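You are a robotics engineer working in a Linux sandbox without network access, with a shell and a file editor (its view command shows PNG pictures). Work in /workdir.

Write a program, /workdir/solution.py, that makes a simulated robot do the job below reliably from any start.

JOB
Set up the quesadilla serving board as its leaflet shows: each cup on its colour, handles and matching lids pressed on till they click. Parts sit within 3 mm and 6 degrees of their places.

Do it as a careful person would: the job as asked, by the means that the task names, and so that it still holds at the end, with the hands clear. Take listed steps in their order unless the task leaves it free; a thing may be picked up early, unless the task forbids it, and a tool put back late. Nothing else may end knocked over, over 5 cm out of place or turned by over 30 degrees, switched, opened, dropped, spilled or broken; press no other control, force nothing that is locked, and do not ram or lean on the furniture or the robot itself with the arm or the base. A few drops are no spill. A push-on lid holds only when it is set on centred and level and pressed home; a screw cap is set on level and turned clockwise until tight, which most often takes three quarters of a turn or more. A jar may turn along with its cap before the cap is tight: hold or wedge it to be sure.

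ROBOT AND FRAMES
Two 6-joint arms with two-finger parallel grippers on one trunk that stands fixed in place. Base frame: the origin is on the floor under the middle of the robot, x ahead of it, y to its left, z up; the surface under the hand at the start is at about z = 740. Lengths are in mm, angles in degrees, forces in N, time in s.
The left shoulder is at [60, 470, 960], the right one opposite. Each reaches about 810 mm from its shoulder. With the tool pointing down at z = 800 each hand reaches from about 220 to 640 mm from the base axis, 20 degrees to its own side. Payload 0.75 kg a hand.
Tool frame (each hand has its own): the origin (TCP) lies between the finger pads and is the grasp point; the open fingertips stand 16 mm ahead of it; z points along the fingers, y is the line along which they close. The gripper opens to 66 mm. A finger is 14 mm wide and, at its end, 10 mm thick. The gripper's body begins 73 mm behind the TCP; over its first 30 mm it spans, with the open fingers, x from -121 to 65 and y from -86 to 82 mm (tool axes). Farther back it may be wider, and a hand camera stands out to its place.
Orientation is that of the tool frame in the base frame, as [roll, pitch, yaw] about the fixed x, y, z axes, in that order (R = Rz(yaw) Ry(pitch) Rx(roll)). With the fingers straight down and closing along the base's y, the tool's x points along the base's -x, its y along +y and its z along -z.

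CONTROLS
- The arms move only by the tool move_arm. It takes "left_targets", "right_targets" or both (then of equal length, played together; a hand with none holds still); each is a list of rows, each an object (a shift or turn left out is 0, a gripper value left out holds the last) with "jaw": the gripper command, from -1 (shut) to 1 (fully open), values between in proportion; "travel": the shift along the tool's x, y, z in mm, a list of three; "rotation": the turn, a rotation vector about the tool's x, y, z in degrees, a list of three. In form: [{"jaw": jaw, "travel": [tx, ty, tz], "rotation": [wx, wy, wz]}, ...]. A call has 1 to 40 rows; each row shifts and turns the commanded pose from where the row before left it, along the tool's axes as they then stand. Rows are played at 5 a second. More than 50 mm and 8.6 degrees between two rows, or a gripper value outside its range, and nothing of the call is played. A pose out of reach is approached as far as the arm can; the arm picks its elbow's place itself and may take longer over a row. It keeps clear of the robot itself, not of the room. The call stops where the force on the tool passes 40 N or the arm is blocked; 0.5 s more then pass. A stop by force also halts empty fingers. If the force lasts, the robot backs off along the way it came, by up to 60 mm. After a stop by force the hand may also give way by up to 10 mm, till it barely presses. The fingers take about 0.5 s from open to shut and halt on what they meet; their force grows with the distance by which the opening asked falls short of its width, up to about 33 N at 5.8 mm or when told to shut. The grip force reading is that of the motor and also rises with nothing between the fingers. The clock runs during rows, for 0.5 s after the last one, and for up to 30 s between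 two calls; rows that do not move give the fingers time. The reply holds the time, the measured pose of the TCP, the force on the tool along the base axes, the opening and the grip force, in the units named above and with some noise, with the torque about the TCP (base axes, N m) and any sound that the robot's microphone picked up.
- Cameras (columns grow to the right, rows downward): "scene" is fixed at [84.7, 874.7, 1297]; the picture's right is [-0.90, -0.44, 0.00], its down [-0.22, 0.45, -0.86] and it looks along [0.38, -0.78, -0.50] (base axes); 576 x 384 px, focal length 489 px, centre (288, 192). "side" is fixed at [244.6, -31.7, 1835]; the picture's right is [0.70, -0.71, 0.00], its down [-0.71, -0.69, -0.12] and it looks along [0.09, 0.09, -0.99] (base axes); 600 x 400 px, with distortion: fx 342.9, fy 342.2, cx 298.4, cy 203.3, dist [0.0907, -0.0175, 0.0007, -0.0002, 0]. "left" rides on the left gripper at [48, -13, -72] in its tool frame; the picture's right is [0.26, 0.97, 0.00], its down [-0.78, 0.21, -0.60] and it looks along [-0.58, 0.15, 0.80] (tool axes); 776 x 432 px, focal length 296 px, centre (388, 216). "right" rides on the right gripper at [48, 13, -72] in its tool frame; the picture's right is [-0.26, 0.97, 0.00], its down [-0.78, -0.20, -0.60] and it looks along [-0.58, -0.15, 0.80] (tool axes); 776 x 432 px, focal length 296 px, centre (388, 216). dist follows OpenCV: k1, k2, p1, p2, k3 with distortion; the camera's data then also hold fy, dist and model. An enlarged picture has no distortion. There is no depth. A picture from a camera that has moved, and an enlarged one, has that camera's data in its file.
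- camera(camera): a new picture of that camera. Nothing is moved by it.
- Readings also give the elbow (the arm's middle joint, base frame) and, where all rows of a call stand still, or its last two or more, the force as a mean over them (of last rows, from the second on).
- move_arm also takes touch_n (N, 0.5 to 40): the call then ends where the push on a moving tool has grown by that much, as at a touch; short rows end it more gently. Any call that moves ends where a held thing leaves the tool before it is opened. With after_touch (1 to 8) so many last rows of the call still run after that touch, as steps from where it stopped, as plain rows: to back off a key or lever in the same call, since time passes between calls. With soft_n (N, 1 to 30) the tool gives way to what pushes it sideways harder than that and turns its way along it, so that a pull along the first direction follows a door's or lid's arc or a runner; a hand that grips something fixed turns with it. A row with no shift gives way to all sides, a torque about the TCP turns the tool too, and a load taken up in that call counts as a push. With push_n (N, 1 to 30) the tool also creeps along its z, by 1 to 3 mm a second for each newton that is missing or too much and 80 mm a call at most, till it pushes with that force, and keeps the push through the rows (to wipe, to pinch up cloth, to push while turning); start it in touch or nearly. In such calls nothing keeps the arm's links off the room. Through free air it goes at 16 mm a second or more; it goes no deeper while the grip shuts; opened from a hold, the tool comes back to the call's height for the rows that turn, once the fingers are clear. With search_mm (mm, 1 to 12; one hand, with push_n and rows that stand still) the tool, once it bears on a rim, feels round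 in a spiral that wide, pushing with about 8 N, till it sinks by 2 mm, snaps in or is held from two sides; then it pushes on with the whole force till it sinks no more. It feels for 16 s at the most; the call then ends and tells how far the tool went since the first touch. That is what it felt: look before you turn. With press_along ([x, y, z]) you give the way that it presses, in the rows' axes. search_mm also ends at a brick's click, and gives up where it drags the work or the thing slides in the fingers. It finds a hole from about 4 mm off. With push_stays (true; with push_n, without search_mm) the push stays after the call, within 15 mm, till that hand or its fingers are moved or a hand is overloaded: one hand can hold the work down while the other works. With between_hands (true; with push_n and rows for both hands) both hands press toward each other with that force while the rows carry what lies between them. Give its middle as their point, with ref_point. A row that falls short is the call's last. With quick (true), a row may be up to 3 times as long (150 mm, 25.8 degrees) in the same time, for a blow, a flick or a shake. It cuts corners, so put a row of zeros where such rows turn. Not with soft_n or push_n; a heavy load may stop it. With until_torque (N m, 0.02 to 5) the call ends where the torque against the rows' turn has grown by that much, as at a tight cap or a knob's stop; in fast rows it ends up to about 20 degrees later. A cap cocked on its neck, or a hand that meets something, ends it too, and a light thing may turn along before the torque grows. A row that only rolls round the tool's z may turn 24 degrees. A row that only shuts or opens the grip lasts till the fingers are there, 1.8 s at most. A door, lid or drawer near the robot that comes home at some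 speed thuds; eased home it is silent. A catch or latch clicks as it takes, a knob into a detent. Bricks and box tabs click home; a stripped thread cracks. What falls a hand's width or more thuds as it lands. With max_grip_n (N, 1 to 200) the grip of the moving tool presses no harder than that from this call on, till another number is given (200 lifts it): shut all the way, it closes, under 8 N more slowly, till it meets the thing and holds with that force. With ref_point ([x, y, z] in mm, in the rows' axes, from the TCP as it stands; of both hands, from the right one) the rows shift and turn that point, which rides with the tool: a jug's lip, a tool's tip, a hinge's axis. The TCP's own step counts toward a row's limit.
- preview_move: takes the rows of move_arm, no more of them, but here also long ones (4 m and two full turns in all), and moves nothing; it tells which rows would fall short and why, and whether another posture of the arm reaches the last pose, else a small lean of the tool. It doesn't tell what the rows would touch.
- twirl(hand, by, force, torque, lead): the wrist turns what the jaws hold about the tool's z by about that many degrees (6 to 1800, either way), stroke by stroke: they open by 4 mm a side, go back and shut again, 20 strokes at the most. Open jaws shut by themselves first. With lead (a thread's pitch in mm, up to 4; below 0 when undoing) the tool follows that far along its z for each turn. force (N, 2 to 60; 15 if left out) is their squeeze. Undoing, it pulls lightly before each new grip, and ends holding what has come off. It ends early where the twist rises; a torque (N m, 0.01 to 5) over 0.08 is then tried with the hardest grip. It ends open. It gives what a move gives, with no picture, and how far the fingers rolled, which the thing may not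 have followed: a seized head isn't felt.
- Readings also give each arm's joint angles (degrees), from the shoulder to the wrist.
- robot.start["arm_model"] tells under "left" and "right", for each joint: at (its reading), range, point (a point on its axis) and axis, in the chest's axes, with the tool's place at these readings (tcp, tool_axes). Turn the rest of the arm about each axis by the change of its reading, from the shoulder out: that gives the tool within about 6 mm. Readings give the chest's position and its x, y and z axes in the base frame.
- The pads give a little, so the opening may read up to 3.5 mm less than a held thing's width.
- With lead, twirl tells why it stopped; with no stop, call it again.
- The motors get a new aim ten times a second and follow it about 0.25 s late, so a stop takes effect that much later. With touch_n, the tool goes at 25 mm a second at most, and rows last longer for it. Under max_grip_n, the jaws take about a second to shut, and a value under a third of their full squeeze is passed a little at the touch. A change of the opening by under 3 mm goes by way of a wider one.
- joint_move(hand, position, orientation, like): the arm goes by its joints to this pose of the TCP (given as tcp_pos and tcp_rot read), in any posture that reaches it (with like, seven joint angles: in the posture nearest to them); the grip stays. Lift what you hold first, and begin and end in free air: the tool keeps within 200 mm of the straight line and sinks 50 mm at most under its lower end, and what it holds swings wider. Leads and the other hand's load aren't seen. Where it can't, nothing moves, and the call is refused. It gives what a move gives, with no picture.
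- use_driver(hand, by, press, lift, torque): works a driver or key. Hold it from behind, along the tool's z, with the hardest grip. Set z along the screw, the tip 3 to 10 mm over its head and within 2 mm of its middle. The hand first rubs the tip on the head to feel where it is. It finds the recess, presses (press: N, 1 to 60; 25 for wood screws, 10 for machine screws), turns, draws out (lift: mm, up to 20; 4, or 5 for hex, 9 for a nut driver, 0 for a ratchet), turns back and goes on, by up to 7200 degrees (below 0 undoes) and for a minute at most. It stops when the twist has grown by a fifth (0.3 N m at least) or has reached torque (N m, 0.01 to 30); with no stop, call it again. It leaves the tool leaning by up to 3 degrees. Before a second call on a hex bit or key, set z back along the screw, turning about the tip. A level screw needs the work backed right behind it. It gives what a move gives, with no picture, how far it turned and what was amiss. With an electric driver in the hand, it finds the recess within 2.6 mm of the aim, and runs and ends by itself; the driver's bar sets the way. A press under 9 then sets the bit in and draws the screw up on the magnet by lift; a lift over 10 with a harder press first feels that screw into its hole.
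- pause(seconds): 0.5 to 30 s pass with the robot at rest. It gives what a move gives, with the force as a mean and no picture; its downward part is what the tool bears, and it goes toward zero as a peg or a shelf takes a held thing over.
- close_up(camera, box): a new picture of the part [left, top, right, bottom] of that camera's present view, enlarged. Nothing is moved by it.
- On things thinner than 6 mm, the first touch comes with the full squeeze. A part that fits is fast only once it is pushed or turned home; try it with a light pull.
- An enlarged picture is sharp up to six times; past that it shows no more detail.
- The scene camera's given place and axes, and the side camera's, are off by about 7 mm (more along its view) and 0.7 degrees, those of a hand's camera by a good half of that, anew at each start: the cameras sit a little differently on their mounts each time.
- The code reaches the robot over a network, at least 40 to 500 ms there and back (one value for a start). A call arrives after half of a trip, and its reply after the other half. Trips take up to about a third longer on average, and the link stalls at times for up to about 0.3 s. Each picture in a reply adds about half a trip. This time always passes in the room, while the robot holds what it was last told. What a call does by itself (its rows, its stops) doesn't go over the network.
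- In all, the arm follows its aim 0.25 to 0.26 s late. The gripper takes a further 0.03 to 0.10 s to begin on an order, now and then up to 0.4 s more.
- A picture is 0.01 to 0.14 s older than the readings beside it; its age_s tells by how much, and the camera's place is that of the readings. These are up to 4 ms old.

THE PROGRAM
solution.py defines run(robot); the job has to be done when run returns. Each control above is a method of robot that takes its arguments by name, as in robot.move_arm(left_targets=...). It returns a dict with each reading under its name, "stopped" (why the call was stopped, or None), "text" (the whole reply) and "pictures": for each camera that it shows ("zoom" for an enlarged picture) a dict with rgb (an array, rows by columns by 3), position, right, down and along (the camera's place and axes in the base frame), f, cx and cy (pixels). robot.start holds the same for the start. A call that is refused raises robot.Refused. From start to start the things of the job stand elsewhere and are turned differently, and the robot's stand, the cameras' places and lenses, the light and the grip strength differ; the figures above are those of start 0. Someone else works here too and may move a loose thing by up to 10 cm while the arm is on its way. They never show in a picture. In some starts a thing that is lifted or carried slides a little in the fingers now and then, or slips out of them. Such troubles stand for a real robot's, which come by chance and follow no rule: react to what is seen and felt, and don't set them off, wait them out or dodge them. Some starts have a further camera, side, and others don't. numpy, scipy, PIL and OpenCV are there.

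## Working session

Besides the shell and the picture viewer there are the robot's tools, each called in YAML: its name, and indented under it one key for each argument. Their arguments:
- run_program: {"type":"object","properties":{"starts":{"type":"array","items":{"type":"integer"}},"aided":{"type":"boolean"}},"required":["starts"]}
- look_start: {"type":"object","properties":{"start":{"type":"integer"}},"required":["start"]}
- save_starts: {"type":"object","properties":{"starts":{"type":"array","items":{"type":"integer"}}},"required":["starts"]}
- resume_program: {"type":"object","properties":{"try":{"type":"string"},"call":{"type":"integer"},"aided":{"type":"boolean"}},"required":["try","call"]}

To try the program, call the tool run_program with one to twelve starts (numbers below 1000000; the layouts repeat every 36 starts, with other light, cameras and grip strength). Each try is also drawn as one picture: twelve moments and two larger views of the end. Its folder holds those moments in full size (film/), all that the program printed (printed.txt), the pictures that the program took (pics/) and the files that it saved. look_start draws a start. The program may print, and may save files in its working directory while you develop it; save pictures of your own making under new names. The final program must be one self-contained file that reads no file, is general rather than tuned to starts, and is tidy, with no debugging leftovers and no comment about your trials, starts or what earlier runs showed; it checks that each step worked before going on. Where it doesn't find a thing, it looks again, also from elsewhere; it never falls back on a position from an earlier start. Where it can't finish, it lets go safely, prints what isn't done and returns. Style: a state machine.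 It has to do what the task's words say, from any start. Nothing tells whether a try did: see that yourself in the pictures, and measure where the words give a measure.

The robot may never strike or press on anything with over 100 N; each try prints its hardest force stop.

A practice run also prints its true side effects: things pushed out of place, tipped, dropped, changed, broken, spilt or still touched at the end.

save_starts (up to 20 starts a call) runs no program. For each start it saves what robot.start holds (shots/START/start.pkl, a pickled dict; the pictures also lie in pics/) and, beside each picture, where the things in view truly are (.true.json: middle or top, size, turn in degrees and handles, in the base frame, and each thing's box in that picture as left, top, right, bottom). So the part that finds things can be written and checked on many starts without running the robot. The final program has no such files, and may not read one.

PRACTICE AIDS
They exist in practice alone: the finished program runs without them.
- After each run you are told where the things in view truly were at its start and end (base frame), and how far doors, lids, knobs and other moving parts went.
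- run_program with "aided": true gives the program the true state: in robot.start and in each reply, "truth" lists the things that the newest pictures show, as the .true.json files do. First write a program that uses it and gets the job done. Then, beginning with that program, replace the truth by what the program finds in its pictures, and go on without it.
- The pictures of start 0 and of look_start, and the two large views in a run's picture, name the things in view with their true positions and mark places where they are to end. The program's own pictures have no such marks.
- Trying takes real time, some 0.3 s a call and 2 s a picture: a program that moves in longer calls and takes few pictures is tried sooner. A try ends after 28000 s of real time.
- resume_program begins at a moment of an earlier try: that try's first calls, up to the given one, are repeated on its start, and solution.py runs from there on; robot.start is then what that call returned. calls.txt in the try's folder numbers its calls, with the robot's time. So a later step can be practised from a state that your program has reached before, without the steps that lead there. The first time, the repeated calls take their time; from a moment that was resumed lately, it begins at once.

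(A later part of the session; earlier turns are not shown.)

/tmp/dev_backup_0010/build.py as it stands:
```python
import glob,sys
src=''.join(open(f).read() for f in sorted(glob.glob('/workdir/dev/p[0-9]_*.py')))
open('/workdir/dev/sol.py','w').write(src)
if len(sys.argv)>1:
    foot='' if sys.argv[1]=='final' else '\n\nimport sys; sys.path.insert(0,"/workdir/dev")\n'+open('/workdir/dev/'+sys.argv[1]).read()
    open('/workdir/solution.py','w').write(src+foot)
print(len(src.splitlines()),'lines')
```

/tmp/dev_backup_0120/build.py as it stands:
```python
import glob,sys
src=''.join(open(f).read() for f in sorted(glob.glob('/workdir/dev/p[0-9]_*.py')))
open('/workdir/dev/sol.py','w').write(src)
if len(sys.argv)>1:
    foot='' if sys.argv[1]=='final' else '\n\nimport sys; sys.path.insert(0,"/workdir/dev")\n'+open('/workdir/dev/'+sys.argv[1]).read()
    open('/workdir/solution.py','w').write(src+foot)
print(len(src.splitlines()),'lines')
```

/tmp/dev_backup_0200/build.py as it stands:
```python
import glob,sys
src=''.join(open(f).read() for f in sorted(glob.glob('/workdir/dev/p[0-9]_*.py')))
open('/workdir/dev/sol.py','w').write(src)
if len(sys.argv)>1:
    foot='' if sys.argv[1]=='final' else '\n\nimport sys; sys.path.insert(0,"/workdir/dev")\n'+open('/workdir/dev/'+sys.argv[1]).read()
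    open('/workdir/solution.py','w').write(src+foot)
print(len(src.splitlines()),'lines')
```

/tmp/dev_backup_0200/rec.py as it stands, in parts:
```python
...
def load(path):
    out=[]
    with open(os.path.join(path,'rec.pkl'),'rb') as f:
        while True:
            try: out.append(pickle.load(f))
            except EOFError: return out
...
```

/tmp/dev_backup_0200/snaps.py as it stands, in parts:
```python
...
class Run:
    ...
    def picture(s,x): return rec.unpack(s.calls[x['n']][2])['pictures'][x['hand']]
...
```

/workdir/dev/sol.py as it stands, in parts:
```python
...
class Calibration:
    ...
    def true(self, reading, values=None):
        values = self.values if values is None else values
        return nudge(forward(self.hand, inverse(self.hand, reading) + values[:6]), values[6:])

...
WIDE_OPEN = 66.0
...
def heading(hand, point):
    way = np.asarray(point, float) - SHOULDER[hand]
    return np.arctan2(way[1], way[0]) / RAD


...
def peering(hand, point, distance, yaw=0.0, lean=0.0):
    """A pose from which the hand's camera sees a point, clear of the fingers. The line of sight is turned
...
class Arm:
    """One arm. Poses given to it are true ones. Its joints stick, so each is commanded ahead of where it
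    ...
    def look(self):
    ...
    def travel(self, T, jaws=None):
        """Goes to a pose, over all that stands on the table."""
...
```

```bash
cd /workdir/dev; cat p4_arm.py; cat x1.py
```

```text
# ---------------------------------------------------------------- moving an arm

LIMITS = np.array([[-100, -110, 18.5, -150, 12, -170], [100, -13, 160, 150, 120, 170]], float)
WIDE_OPEN = 66.0
CLEAR_Z = 848.0


class Trouble(Exception):
    """A step did not go as it should."""


def within_limits(q, slack=0.0):
    return bool((q > LIMITS[0] - slack).all() and (q < LIMITS[1] + slack).all())


def can_reach(hand, T, slack=0.0):
    return norm(wrist(hand, T)) < REACH + slack and within_limits(inverse(hand, T), slack)


def drawn_in(hand, T, spare=0.0):
    """The pose, drawn level toward the shoulder as far as is needed to reach it."""
    w = wrist(hand, T)
    room = np.sqrt(max((REACH - spare) ** 2 - w[2] ** 2, 1.0))
    return shift(*(w[:2] * min(0.0, room / norm(w[:2]) - 1))) @ T


def heading(hand, point):
    way = np.asarray(point, float) - SHOULDER[hand]
    return np.arctan2(way[1], way[0]) / RAD


def parked(hand):
    point = (340, 500 * SIDE[hand], 1030)
    return flat(*point, heading(hand, point)) @ pose(DOWN)


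def peering(hand, point, distance, yaw=0.0, lean=0.0):
    """A pose from which the hand's camera sees a point, clear of the fingers. The line of sight is turned
    by yaw from the arm's heading and leans by lean, and also outward as far as the arm needs."""
    sight = turn(2, yaw) @ turn(1, -lean) @ pose(DOWN) @ shift(z=-distance) @ turn(1, 14) @ shift(*-nominal_mount(hand)[:3, 3])
    for outward in range(0, 60, 3):
        T = flat(*point, heading(hand, point)) @ turn(1, -outward) @ sight
        if can_reach(hand, T):
            return T
    return None


def line(A, B, step, twist=0.0):
    """Poses from after A up to B. The twist is the part of the turn that is made about the upright."""
    rest = rotvec(inv(A) @ turn(2, -twist) @ B)
    count = int(max(1, np.ceil(max(norm(B[:3, 3] - A[:3, 3]) / step, (abs(twist) + norm(rest)) / (0.2 * step)))))
    return [pose(turn(2, twist * t)[:3, :3] @ A[:3, :3] @ rot(rest * t), A[:3, 3] + t * (B[:3, 3] - A[:3, 3]))
            for t in np.arange(1, count + 1) / count]


def swing(hand, A, B, step):
    """A way from A to B that keeps a held part upright, or else one on which all joints turn evenly."""
    qa, qb = inverse(hand, A), inverse(hand, B)
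    near = (qb[0] - qa[0]) - (qb[5] - qa[5])
    D = B[:3, :3] @ A[:3, :3].T
    twist = np.arctan2(D[1, 0] - D[0, 1], D[0, 0] + D[1, 1]) / RAD
    twist += 360 * round((near - twist) / 360)
    way = [drawn_in(hand, T, -4.0) for T in line(A, B, step, twist)]
    joints = np.array([qa] + [inverse(hand, T) for T in way])
    if within_limits(joints, 3.5) and np.abs(np.diff(joints, axis=0)).max() < 30:
        return way
    return [forward(hand, q) for q in np.linspace(qa, qb, len(way) + 2)[1:]]


class Arm:
    """One arm. Poses given to it are true ones. Its joints stick, so each is commanded ahead of where it
    is to come to rest, by a lead that depends on the way it moves; a trim takes up the rest."""

    LEADS = np.array([[-0.15, 0.0, -0.7, -0.15, -0.25, -0.2], [0.15, -0.35, -0.05, 0.2, 0.25, 0.2]])
    SLACK = np.array([[0.08, 0.5, 0.25, 0.15, 0.15, 0.15], [0.08, 0.12, 0.25, 0.15, 0.15, 0.15]])
    EASY = np.array([0, -0.9, -0.5, 0, 0, 0])
    located = True

    def __init__(self, robot, hand):
        self.robot, self.hand, self.calibration = robot, hand, Calibration(hand)
        self.rising, self.lifting_lead = np.ones(6, bool), -2.3
        self.bias, self.load, self.span, self.sounds = np.zeros(3), None, 0.0, []
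        self.take(robot.start)
        self.lose_command()

    def take(self, reply):
        self.reply, self.opening = reply, reply[self.hand + "_opening"]
        turned = Rotation.from_euler("xyz", reply[self.hand + "_tcp_rot"], degrees=True).as_matrix()
        self.reading = pose(turned, reply[self.hand + "_tcp_pos"] + self.bias)
        self.hear(reply)

    def hear(self, reply):
        heard = " ".join(re.findall("^heard.*", reply["text"], re.MULTILINE))
        self.sounds += [(sound, self.reading) for sound in re.findall("snap|click|pop", heard)]

    def clicked(self):
        """Whether the last sound was that of something going home."""
        return bool(self.sounds) and self.sounds[-1][0] != "pop"

    def lose_command(self, lag=0.0):
        """A push or a stop of either arm sets the commanded pose anew, to about the measured one."""
        self.command = forward(self.hand, inverse(self.hand, self.reading) + lag)
        self.trim, self.anchored = np.zeros(3), False

    @property
    def tool(self):
        return self.calibration.true(self.reading)

    T = tool

    def look(self):
        reply = self.robot.camera(camera=self.hand)
        self.picture = reply["pictures"][self.hand]
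        self.hear(reply)
        view = self.calibration.view(self.picture, fingers(round(self.opening)))
        self.bias = self.bias + np.clip(0.2 * (view.reading - self.reading)[:3, 3], -0.05, 0.05)
        self.reading = view.reading
        return view

    def play(self, rows, **options):
        """Plays rows; returns why they were cut short, if they were."""
        for first in range(0, len(rows), 40):
            self.take(self.robot.move_arm(**{self.hand + "_targets": rows[first:first + 40]}, **options))
            stopped = self.reply["stopped"] or ("out of reach" if "out of reach" in self.reply["text"] else None)
            if stopped or "push_n" in options or "touch_n" in options:
                self.lose_command(self.EASY * bool(self.reply["stopped"]))
                return stopped
        return None

    def rows_to(self, command):
        rows = []
        for T in line(self.command, command, 42.0):
            step, self.command = offset(self.command, T), T
            rows.append({"travel": step[:3].tolist(), "rotation": step[3:].tolist()})
        return rows

    def follow(self, poses, rest=1, jaws=None, learn=True, **options):
        """Moves through the poses, one in each row."""
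        q, rows = inverse(self.hand, self.reading), []
        first = q[1]
        for T in poses:
            aim = self.calibration.reading(T)
            target = inverse(self.hand, aim)
            self.rising = target - q > np.where(self.rising, -self.SLACK[0], self.SLACK[1])
            q = np.where((target > q) == self.rising, target, q)
            lead = np.where(self.rising, self.LEADS[1], self.LEADS[0])
            lever = norm(wrist(self.hand, aim)[:2]) / 500
            lead[1] += 0.0 if self.rising[1] else self.lifting_lead * lever
            rows += self.rows_to(shift(*self.trim) @ forward(self.hand, target + lead))
        if jaws is not None:
            rows[0]["jaw"] = jaw_value(jaws)
        stopped = self.play(rows + [{}] * rest, **options)
        if stopped or norm((aim - self.reading)[:3, 3]) > 35:
            raise Trouble(f"the {self.hand} arm did not get there: {stopped or 'it is held back'}")
        reached = inverse(self.hand, self.reading)
        if learn and not self.rising[1]:
            self.lifting_lead += 0.4 * np.clip(target[1] - reached[1], -1, 1) * (reached[1] < first - 0.5)
            learn, reached[1] = reached[1] > first - 2, target[1]
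        if learn:
            self.trim = np.clip(self.trim + 0.6 * (aim - forward(self.hand, reached))[:3, 3], -12, 12)

    def move(self, T, step, **options):
        self.follow(line(self.tool, T, step), **options)

    def settle(self, T, within):
        """Comes down to a pose, and corrects itself till it is that near to it, without rising again."""
        sunk = 0.0
        for _ in range(6):
            self.move(shift(z=sunk) @ T, 2.5)
            too_high = (self.tool - T)[2, 3]
            if apart(self.tool, T) < within and too_high < within + 0.7 or abs(too_high) > 4.5 or self.clicked():
                break
            self.trim[2] += 0.4 * max(0.0, sunk - too_high)
            sunk = min(sunk, too_high)

    def lift(self, height):
        """Goes straight up, gently at first."""
        A = self.tool
        self.move(shift(z=8) @ A, 3, learn=False)
        self.trim[:2] += 0.7 * np.clip((A - self.tool)[:2, 3], -5, 5)
        self.follow(line(shift(z=8) @ A, shift(z=18) @ A, 5) + line(shift(z=18) @ A, shift(z=height) @ A, 10), learn=self.anchored)

    def press(self, force, **options):
        """Pushes straight down; tells whether a click was heard."""
        if not self.rising[1]:
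            self.play(self.easing())
        down = -UP @ self.tool[:3, :3]
        if not self.play([{}] * (3 if options else 8), push_n=force, press_along=down.tolist(), **options) and force > 5:
            self.play([{"travel": (1.5 * down).tolist()}] * 5, touch_n=0.5)
        return self.clicked()

    def holds(self):
        return max(self.span - 6, 1.5) < self.opening < self.span + 2.5

    def clasp(self, span, force):
        """Shuts the jaws; tells whether they have met something of that width."""
        self.span = span
        self.set_jaws(0, max_grip_n=force)
        if not self.holds():
            self.play([{}] * 5)
        return self.holds()

    def travel(self, T, jaws=None):
        """Goes to a pose, over all that stands on the table."""
        points = np.vstack([FINGER_WEDGE] + [solid.corners for solid in HAND_BODY]
                           + ([apply(self.load.local, self.load.kind.shape.corners)] if self.load else []))

        def raised(P):
            return drawn_in(self.hand, shift(z=max(0.0, CLEAR_Z - apply(P, points)[:, 2].min())) @ P, -4.0)

        A, step = self.tool, 30.0 if self.load else 40.0
        up, over = raised(A), raised(T)
        if not self.anchored:
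            self.follow(line(A, up, step), learn=False)
            self.anchor()
            A = up = self.tool
        across = [raised(P) for P in swing(self.hand, up, over, step)]
        self.follow(line(A, up, step) + across + [over] + line(over, T, 0.7 * step), rest=2, jaws=jaws)

    def anchor(self):
        """Makes the commanded pose known again."""
        self.command = drawn_in(self.hand, self.command, 3.0)
        angles = Rotation.from_matrix(self.command[:3, :3]).as_euler("xyz", degrees=True)
        self.take(self.robot.joint_move(hand=self.hand, position=self.command[:3, 3].tolist(), orientation=angles.tolist(),
                                        like=list(self.reply[self.hand + "_joint angles"])))
        self.trim, self.anchored = np.zeros(3), True

    def easing(self):
        """Rows that take the strain off the joints, so that the hand doesn't spring."""
        self.rising[1] = True
        return self.rows_to(forward(self.hand, inverse(self.hand, self.reading) + self.EASY))

    def set_jaws(self, opening, **options):
        """A stop by force halts the jaws too, and then they are told again."""
        for _ in range(3):
            if not self.play(self.easing() + [{"jaw": jaw_value(opening)}, {}], **options):
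                break


def jaw_value(opening):
    return float(np.clip(2 * opening / WIDE_OPEN - 1, -1, 1))
import rec, devlog
def run(robot):
    robot=rec.Recorder(robot); say=devlog.hook(globals(),robot); J=Job(robot); J.run(); print(robot.n,'calls',round(robot.t))
```

View /workdir/shots/0/pics/000_left.png

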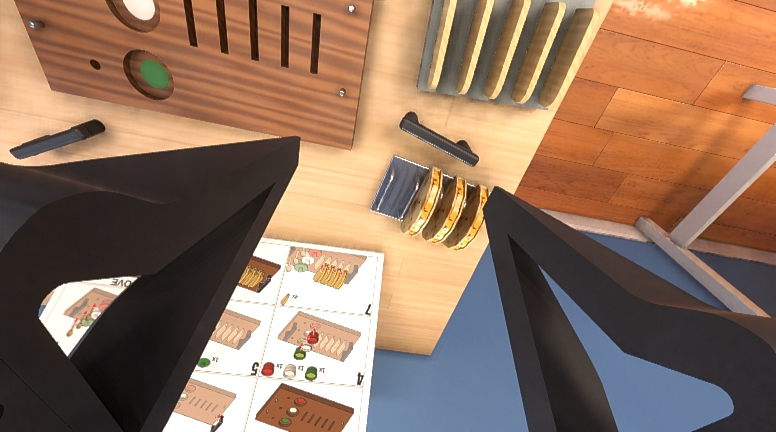

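```bash
cd /workdir/dev; cat > x4.py <<'E'
import rec
def run(robot):
    from PIL import Image
    arm=Arm(robot,'left')
    n=0
    for point in ((770,230,850),(745,300,790)):
        T=peering('left',point,210,-heading('left',point),68)
        if T is None: print('none'); continue
        arm.travel(T,WIDE_OPEN)
        v=arm.look()
        Image.fromarray(np.uint8(arm.picture['rgb'])).save(f'leaf{n}.png'); n+=1
        for box in ((250,0,520,150),(250,100,520,250),(120,0,390,150),(390,0,660,150)):
            r=robot.close_up(camera='left',box=list(box))
            Image.fromarray(np.uint8(r['pictures']['zoom']['rgb'])).save(f'leaf{n}.png'); n+=1
    point=(301,399,812)
    for yaw in (0,90):
        T=peering('left',point,150,yaw,45)
        if T is None: print('none'); continue
        arm.travel(T,WIDE_OPEN)
        r=robot.close_up(camera='left',box=[290,60,490,220])
        Image.fromarray(np.uint8(r['pictures']['zoom']['rgb'])).save(f'leaf{n}.png'); n+=1
E
python build.py x4.py
```

```text
2244 lines
```

run_program:
  starts: [0]

```text
start 0: the program ran to its end; ended at 23 s after 16 calls; force stops 0; side effects: none; picture: runs/034_start0/film.png
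truly, at the start (base frame, mm): serving board middle [411.0, 115.0, 757.0], turned -90.0 degrees; divider middle [377.0, 463.0, 769.0], turned -87.0 degrees; divider middle [379.0, 434.0, 769.0], turned -87.0 degrees; divider middle [380.0, 404.0, 769.0], turned -87.0 degrees; divider middle [382.0, 374.0, 769.0], turned -87.0 degrees; divider middle [384.0, 344.0, 769.0], turned -87.0 degrees; dip spoon middle [298.0, 449.0, 786.0], turned -87.0 degrees; dip spoon middle [301.0, 399.0, 786.0], turned -87.0 degrees; dip spoon middle [303.0, 349.0, 786.0], turned -87.0 degrees; toasted quesadilla middle [582.0, 441.0, 770.0], turned -100.0 degrees; toasted quesadilla middle [576.0, 408.0, 770.0], turned -100.0 degrees; toasted quesadilla middle [569.0, 374.0, 770.0], turned -100.0 degrees; toasted quesadilla middle [632.0, 104.0, 766.0], turned 169.0 degrees; salsa cup middle [529.0, -165.0, 757.0], turned -138.0 degrees; sour cream cup middle [424.0, -180.0, 757.0], turned 140.0 degrees; guacamole cup middle [301.0, -278.0, 757.0], turned 14.0 degrees
truly, at the end (base frame, mm): serving board middle [411.0, 115.0, 757.0], turned -90.0 degrees; divider middle [377.0, 463.0, 769.0], turned -87.0 degrees; divider middle [379.0, 434.0, 769.0], turned -87.0 degrees; divider middle [380.0, 404.0, 769.0], turned -87.0 degrees; divider middle [382.0, 374.0, 769.0], turned -87.0 degrees; divider middle [384.0, 344.0, 769.0], turned -87.0 degrees; dip spoon middle [298.0, 449.0, 786.0], turned -87.0 degrees; dip spoon middle [301.0, 399.0, 786.0], turned -87.0 degrees; dip spoon middle [303.0, 349.0, 786.0], turned -87.0 degrees; toasted quesadilla middle [582.0, 441.0, 770.0], turned -100.0 degrees; toasted quesadilla middle [576.0, 408.0, 770.0], turned -100.0 degrees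; toasted quesadilla middle [569.0, 374.0, 770.0], turned -100.0 degrees; toasted quesadilla middle [632.0, 104.0, 766.0], turned 169.0 degrees; salsa cup middle [529.0, -165.0, 757.0], turned -138.0 degrees; sour cream cup middle [424.0, -180.0, 757.0], turned 140.0 degrees; guacamole cup middle [301.0, -278.0, 757.0], turned 14.0 degrees
none
```

```bash
cd /workdir/runs/034_start0; ls; python - <<'E'
from PIL import Image
import glob
for f in sorted(glob.glob('leaf*.png')): print(f,Image.open(f).size)
E
```

```text
calls.txt
film
film.png
leaf0.png
leaf1.png
leaf10.png
leaf2.png
leaf3.png
leaf4.png
leaf5.png
leaf6.png
leaf7.png
leaf8.png
leaf9.png
pics
printed.txt
solution.py
leaf0.png (776, 432)
leaf1.png (776, 432)
leaf10.png (776, 432)
leaf2.png (776, 432)
leaf3.png (776, 432)
leaf4.png (776, 432)
leaf5.png (776, 432)
leaf6.png (776, 432)
leaf7.png (776, 432)
leaf8.png (776, 432)
leaf9.png (776, 432)
```

View /workdir/runs/034_start0/leaf0.png

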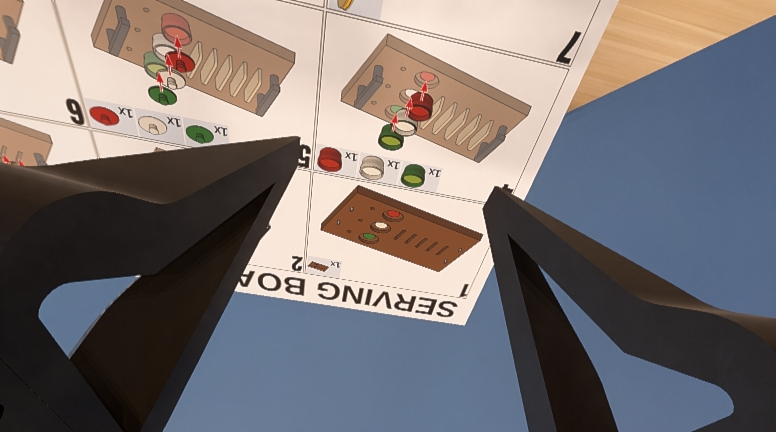

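```bash
cd /workdir/runs/034_start0; python - <<'E'
from PIL import Image
ims=[Image.open(f'leaf{i}.png').rotate(180) for i in (5,8,6,10)]
W=Image.new('RGB',(776*2,432*2))
for k,i in enumerate(ims): W.paste(i,((k%2)*776,(k//2)*432))
W.save('/tmp/m.png')
E
```

```text
(no output)
```

View /tmp/m.png

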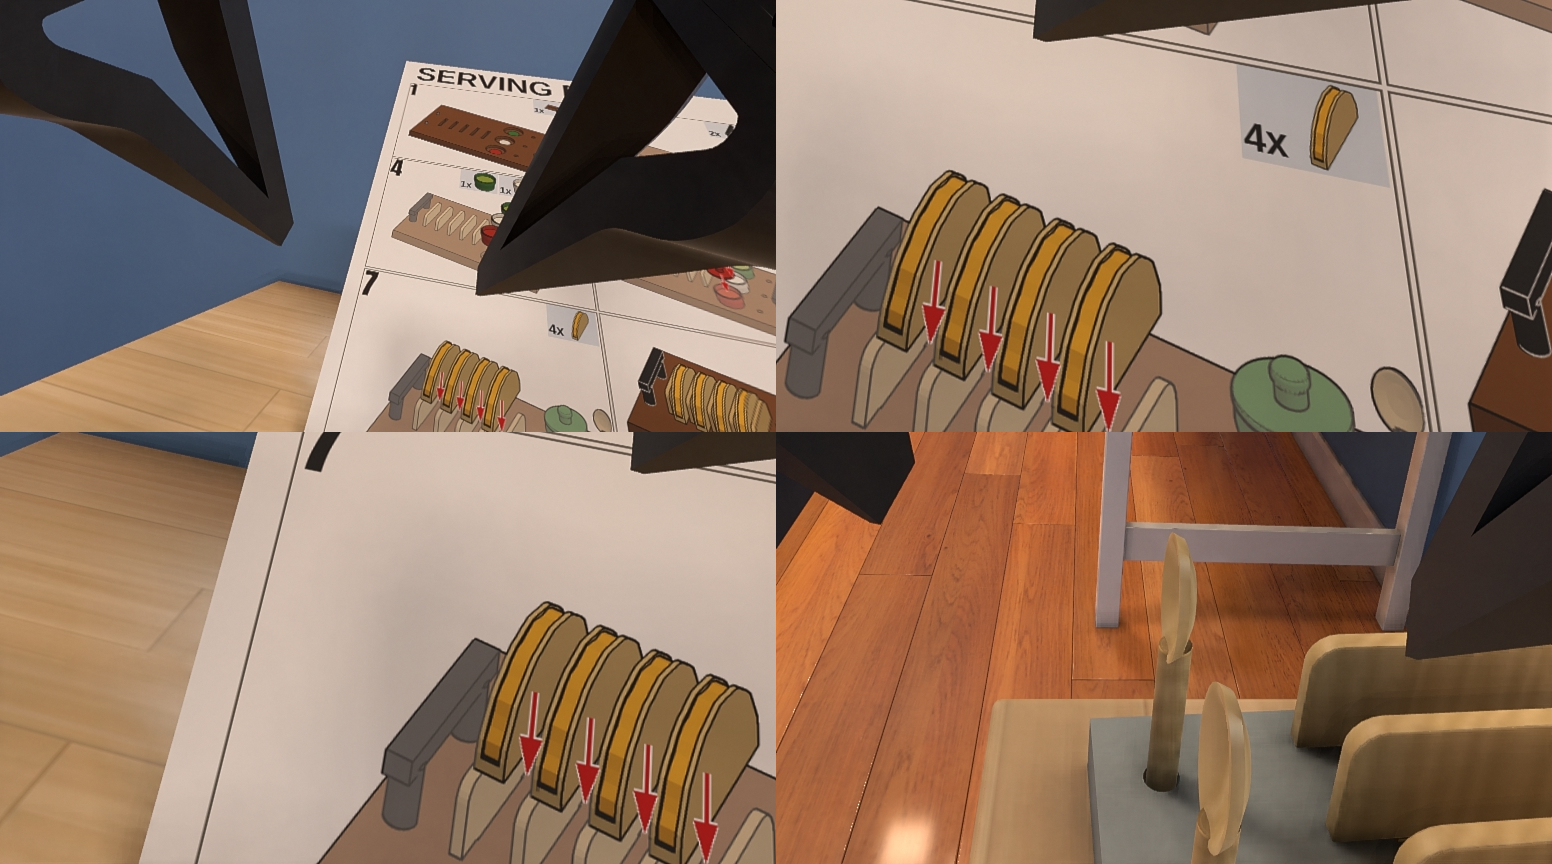

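```bash
cd /workdir/dev; cat > x4.py <<'E'
import rec
def run(robot):
    from PIL import Image
    arm=Arm(robot,'left')
    n=0
    for point in ((750,120,800),(735,170,770),(735,60,770)):
        T=peering('left',point,200,-heading('left',point),60)
        if T is None: print('none'); continue
        arm.travel(T,WIDE_OPEN)
        v=arm.look()
        Image.fromarray(np.uint8(arm.picture['rgb'])).save(f'leaf{n}.png'); n+=1
        for box in ((290,20,500,140),(290,110,500,230)):
            r=robot.close_up(camera='left',box=list(box))
            Image.fromarray(np.uint8(r['pictures']['zoom']['rgb'])).save(f'leaf{n}.png'); n+=1
E
python build.py x4.py
```

```text
2244 lines
```

run_program:
  starts: [0]

```text
start 0: the program ran to its end; ended at 19 s after 14 calls; force stops 0; side effects: none; picture: runs/035_start0/film.png
truly, at the start (base frame, mm): serving board middle [411.0, 115.0, 757.0], turned -90.0 degrees; divider middle [377.0, 463.0, 769.0], turned -87.0 degrees; divider middle [379.0, 434.0, 769.0], turned -87.0 degrees; divider middle [380.0, 404.0, 769.0], turned -87.0 degrees; divider middle [382.0, 374.0, 769.0], turned -87.0 degrees; divider middle [384.0, 344.0, 769.0], turned -87.0 degrees; dip spoon middle [298.0, 449.0, 786.0], turned -87.0 degrees; dip spoon middle [301.0, 399.0, 786.0], turned -87.0 degrees; dip spoon middle [303.0, 349.0, 786.0], turned -87.0 degrees; toasted quesadilla middle [582.0, 441.0, 770.0], turned -100.0 degrees; toasted quesadilla middle [576.0, 408.0, 770.0], turned -100.0 degrees; toasted quesadilla middle [569.0, 374.0, 770.0], turned -100.0 degrees; toasted quesadilla middle [632.0, 104.0, 766.0], turned 169.0 degrees; salsa cup middle [529.0, -165.0, 757.0], turned -138.0 degrees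; sour cream cup middle [424.0, -180.0, 757.0], turned 140.0 degrees; guacamole cup middle [301.0, -278.0, 757.0], turned 14.0 degrees
truly, at the end (base frame, mm): serving board middle [411.0, 115.0, 757.0], turned -90.0 degrees; divider middle [377.0, 463.0, 769.0], turned -87.0 degrees; divider middle [379.0, 434.0, 769.0], turned -87.0 degrees; divider middle [380.0, 404.0, 769.0], turned -87.0 degrees; divider middle [382.0, 374.0, 769.0], turned -87.0 degrees; divider middle [384.0, 344.0, 769.0], turned -87.0 degrees; dip spoon middle [298.0, 449.0, 786.0], turned -87.0 degrees; dip spoon middle [301.0, 399.0, 786.0], turned -87.0 degrees; dip spoon middle [303.0, 349.0, 786.0], turned -87.0 degrees; toasted quesadilla middle [582.0, 441.0, 770.0], turned -100.0 degrees; toasted quesadilla middle [576.0, 408.0, 770.0], turned -100.0 degrees; toasted quesadilla middle [569.0, 374.0, 770.0], turned -100.0 degrees; toasted quesadilla middle [632.0, 104.0, 766.0], turned 169.0 degrees; salsa cup middle [529.0, -165.0, 757.0], turned -138.0 degrees; sour cream cup middle [424.0, -180.0, 757.0], turned 140.0 degrees; guacamole cup middle [301.0, -278.0, 757.0], turned 14.0 degrees
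```

```bash
cd /workdir/runs/035_start0; python - <<'E'
from PIL import Image
ims=[Image.open(f'leaf{i}.png').rotate(180) for i in (0,6,4,5,7,8)]
W=Image.new('RGB',(776*2,432*3))
for k,i in enumerate(ims): W.paste(i,((k%2)*776,(k//2)*432))
W.save('/tmp/m.png')
E
```

```text
(no output)
```

View /tmp/m.png

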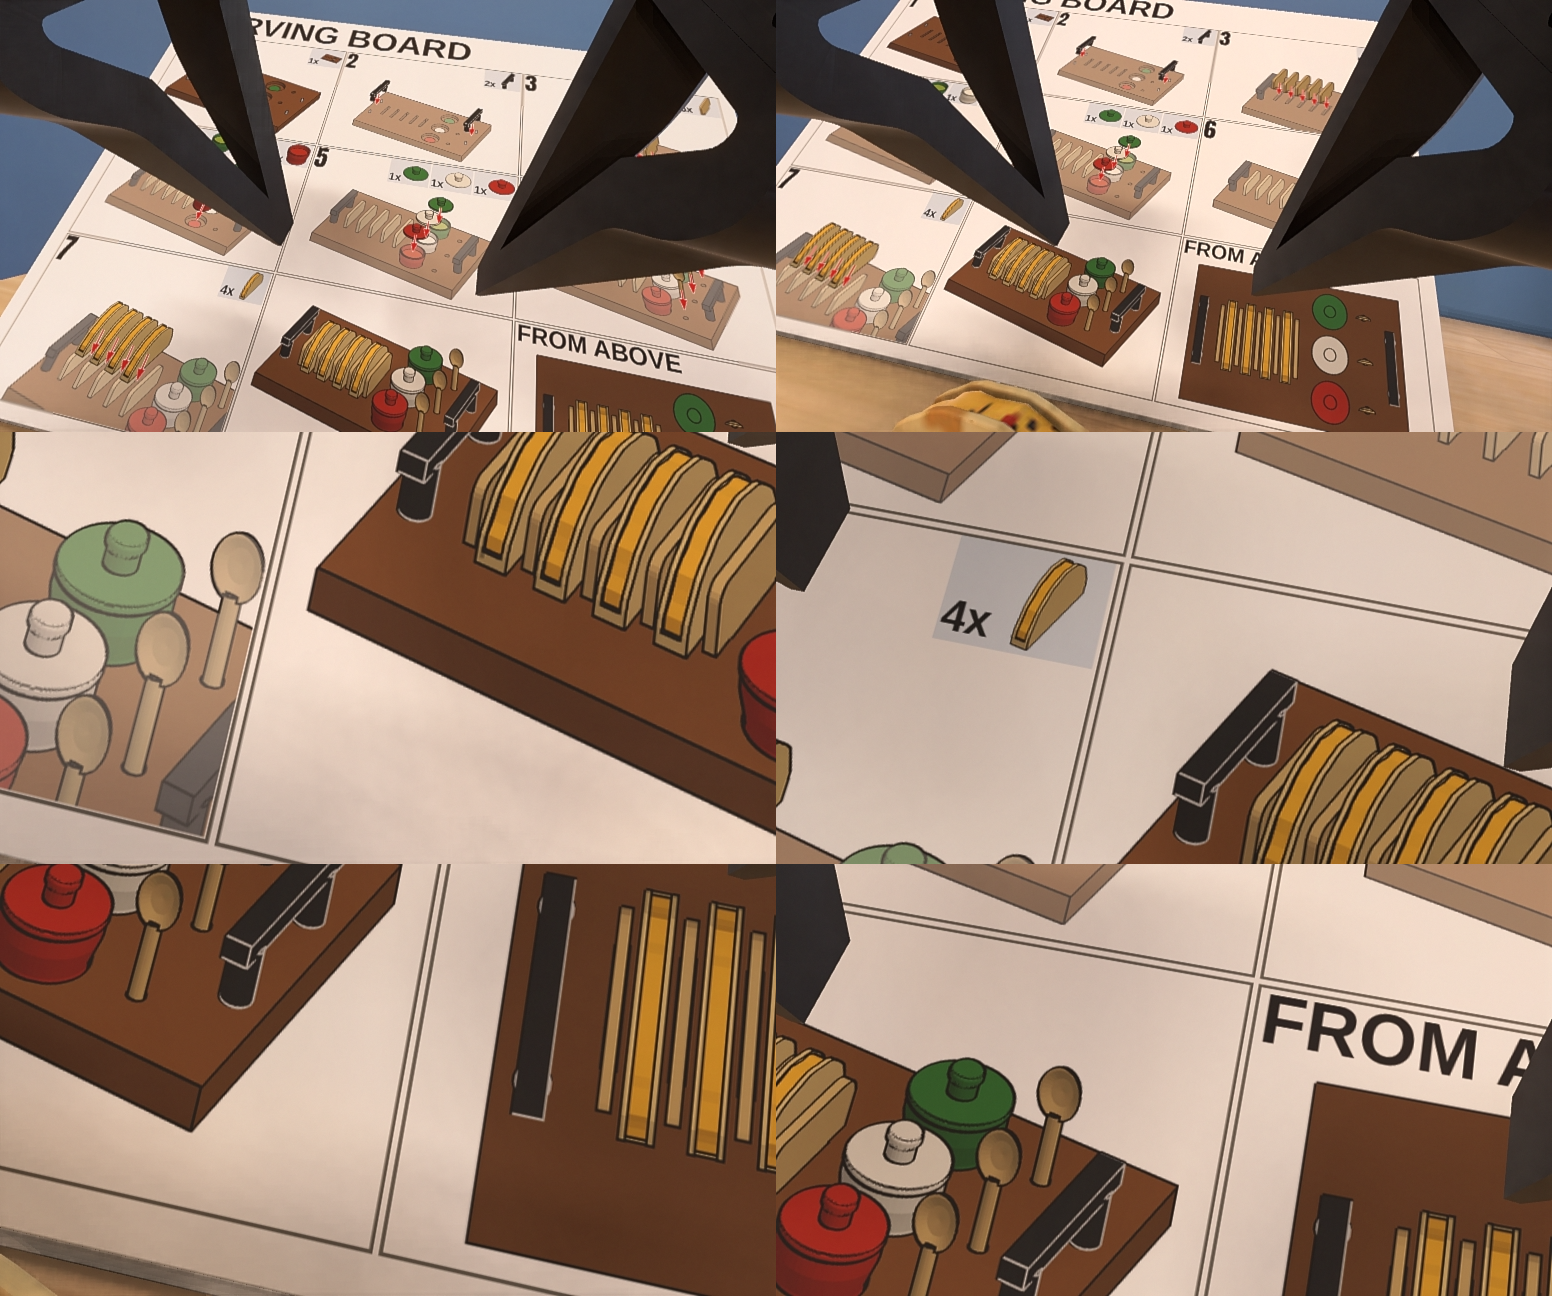

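```bash
cd /workdir; python - <<'E'
import json,glob
for s in range(20):
    out={}
    for f in glob.glob(f'shots/{s}/pics/*.true.json'):
        d=json.load(open(f))
        for t in (d if isinstance(d,list) else d.get('things',d)):
            out.setdefault(t['name'],set()).add((t['yaw'],) if t['name']!='serving board' else (t['yaw'],tuple(t['centre'][:2])))
    print(s,out.get('serving board'),out.get('divider'),out.get('dip spoon'))
E
cd dev; cat tw2.py; cat ed.py; grep -n "turns\|\.leans" p*.py
```

```text
0 {(-90.0, (411.0, 115.0))} {(-87.0,)} {(-87.0,)}
1 {(-86.0, (389.0, -75.0))} {(-83.0,)} {(-83.0,)}
2 {(-88.0, (381.0, -93.0))} {(-81.0,)} {(-81.0,)}
3 {(-90.0, (395.0, -80.0))} {(-87.0,)} {(-87.0,)}
4 {(-92.0, (386.0, 115.0))} {(-97.0,)} {(-97.0,)}
5 {(-89.0, (398.0, 77.0))} {(-86.0,)} {(-86.0,)}
6 {(-92.0, (412.0, 18.0))} {(-89.0,)} {(-89.0,)}
7 {(-87.0, (388.0, 127.0))} {(-93.0,)} {(-93.0,)}
8 {(-88.0, (424.0, 83.0))} {(-91.0,)} {(-91.0,)}
9 {(-90.0, (425.0, 54.0))} {(-91.0,)} {(-91.0,)}
10 {(-90.0, (399.0, -68.0))} {(-94.0,)} {(-94.0,)}
11 {(-92.0, (379.0, 26.0))} {(-89.0,)} {(-89.0,)}
12 {(-90.0, (388.0, -94.0))} {(-107.0,)} {(-107.0,)}
13 {(-86.0, (392.0, 23.0))} {(-89.0,)} {(-89.0,)}
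14 {(94.0, (396.0, 14.0))} {(-86.0,)} {(-86.0,)}
15 {(-89.0, (404.0, 29.0))} {(-94.0,)} {(-94.0,)}
16 {(-88.0, (387.0, 12.0))} {(-98.0,)} {(-98.0,)}
17 {(-88.0, (376.0, 32.0))} {(-84.0,)} {(-84.0,)}
18 {(-89.0, (389.0, -28.0))} {(-91.0,)} {(-91.0,)}
19 {(-90.0, (434.0, -129.0))} {(-90.0,)} {(-90.0,)}
"planning only, on the stored layouts, with one thing moved at random"
import os,sys,time,glob,pickle,copy,multiprocessing as mp,cv2
from sol import *; import sol as S, cs, snaps
from tworld import R
cv2.setNumThreads(1); np.set_printoptions(suppress=True,precision=0,linewidth=200)
def prep(p):
    D,V=cs.load(p); W=World(); W.board.put(D['board'])
    for n,T in D['things']:
        th=next((t for t in W.missing() if t.kind.title==n),None)
        if th: th.put(T)
    W.find=lambda *a:[]; W.survey(V); return [(t.kind.title,t.local) for t in [W.board,W.rack]+W.parts[8:]],W.bare
def sim(a):
    name,(things,bare),seed=a; rng=np.random.default_rng(seed); J=Job(R); W=J.world; tops=[W.board,W.rack]+W.parts[8:]
    for t,(n,T) in zip(tops,things): t.put(T)
    mid=W.board.T[1,3]; W.plan=Plan(220,780,mid-540,mid+440,3.0); W.bare=bare; out=[]; t0=time.time(); note=''
    while seed:
        t=tops[rng.integers(len(tops))]; old=t.T; a=rng.uniform(0,6.3); d=rng.uniform(50,100)
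        t.put(shift(d*np.cos(a),d*np.sin(a))@old@turn(2,rng.uniform(-20,20)))
        P=apply(t.T,t.kind.shape.skin)
        ok=P[:,0].min()>235 and P[:,0].max()<715 and P[:,1].max()<mid+430 and all(s.depth(apply(inv(o.T),P)).min()>4 for o in W.things(t,*W.riders(t)) for s in o.kind.shape.solids) and all(s.depth(apply(inv(t.T),apply(o.T,o.kind.shape.skin))).min()>4 for o in W.things(t,*W.riders(t)) for s in t.kind.shape.solids)
        if ok: note='%s->%s'%(t.kind.title,t.T[:2,3]); break
        t.put(old)
    for _ in range(60):
        try:
            if J.choose() is not State.APPROACH: break
        except Trouble as e: out.append('--%s%s'%(J.goal.kind.title,[p.T[:2,3].round().tolist() for p in W.things(*[s.part for s in J.seats]) if p.kind is J.goal.kind])); J.goal.tries=99; continue
        c=J.carry; k=J.part.kind
        if J.seat is not J.goal or c.cost>9: out.append('%s%s%d/%.0f%s'%(k.name[0].upper(),c.hand[0],c.lean,c.cost,'' if J.seat is J.goal else '>b' if J.seat.carrier else '>t')+('!' if J.goal not in J.due() else '')+('a' if norm((c.held@PADS)[:2,3])>5 else '')+('w%.0f'%norm(offset(c.held,c.grip.pose)[3:]) if norm(offset(c.held,c.grip.pose)[3:])>5 else ''))
        J.part.put(J.seat.T,J.seat.carrier)
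        if J.seat is J.goal: J.seat.part=J.part
    print(name,seed,note,' '.join(out),'%.0fs'%(time.time()-t0),flush=True)
if __name__=='__main__':
    try: L=pickle.load(open('/tmp/lay.pkl','rb'))
    except Exception:
        ps={int(p.split('start')[1])%36:p for p in sorted(glob.glob('/tmp/ds/*'))}
        L={k:prep(p) for k,p in ps.items()}; pickle.dump(L,open('/tmp/lay.pkl','wb'))
    mp.Pool(2).map(sim,[(k,L[k],s and s*100+k) for s in map(int,sys.argv[1:]) for k in sorted(L) if not os.environ.get("ONLY") or str(k) in os.environ["ONLY"].split(",")],1)
def sub(path,*pairs):
    s=open(path).read()
    for a,b in pairs:
        assert s.count(a)==1,(path,a,s.count(a))
        s=s.replace(a,b)
    open(path,'w').write(s)
p2_shapes.py:112:        self.turns = range(0, 360, 15) if round_ else (0, 180)
p2_shapes.py:114:        self.leans = [0] + [sign * lean for lean in (8, 16, 24, 32, 40, 48, 52, 56) for sign in signs]
p3_seeing.py:96:    """What turns one arm's readings into true poses: joint offsets, a last small nudge, the camera's mount."""
p3_seeing.py:137:    """Adjusts both arms and the board's place to all sightings; returns the board and each sighting's misfit."""
p4_arm.py:123:        """Plays rows; returns why they were cut short, if they were."""
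p5_plan.py:84:    options = [Grip(cost, turn(2, yaw) @ G, opening) for cost, G, opening in grips for yaw in kind.turns]
p5_plan.py:123:    for aside, lean, hand in itertools.product(asides, kind.leans, HANDS):
p5_plan.py:132:                held = min((turn(2, yaw) @ held for yaw in kind.turns), key=lambda G: norm(offset(G, grip.pose)[3:]))
p5_plan.py:160:             for aside in asides for lean in kind.leans if abs(lean) <= 40 for yaw in kind.turns]
p6_world.py:6:# How far each sort of part may be off after it has been put down: shifts and turns along its own axes.
p6_world.py:103:        """Looks for all missing things in the views. Returns places that are worth a closer look."""
p6_world.py:155:        """Finds the things, and notes where nothing else is on the table. Returns places that are worth a closer look."""
p7_job.py:13:    """The state machine. Each state is a method that returns the next state."""
p7_job.py:147:        """Adds the sightings of the arm in use, beginning with the given view; returns the board's pose."""
p7_job.py:563:        """Pinches a standing spoon's dish for a moment, which turns it the right way."""
p7_job.py:660:        poses = [spot @ turn(2, yaw) @ rest for spot in self.world.clearings(part.kind) for yaw in part.kind.turns]
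```

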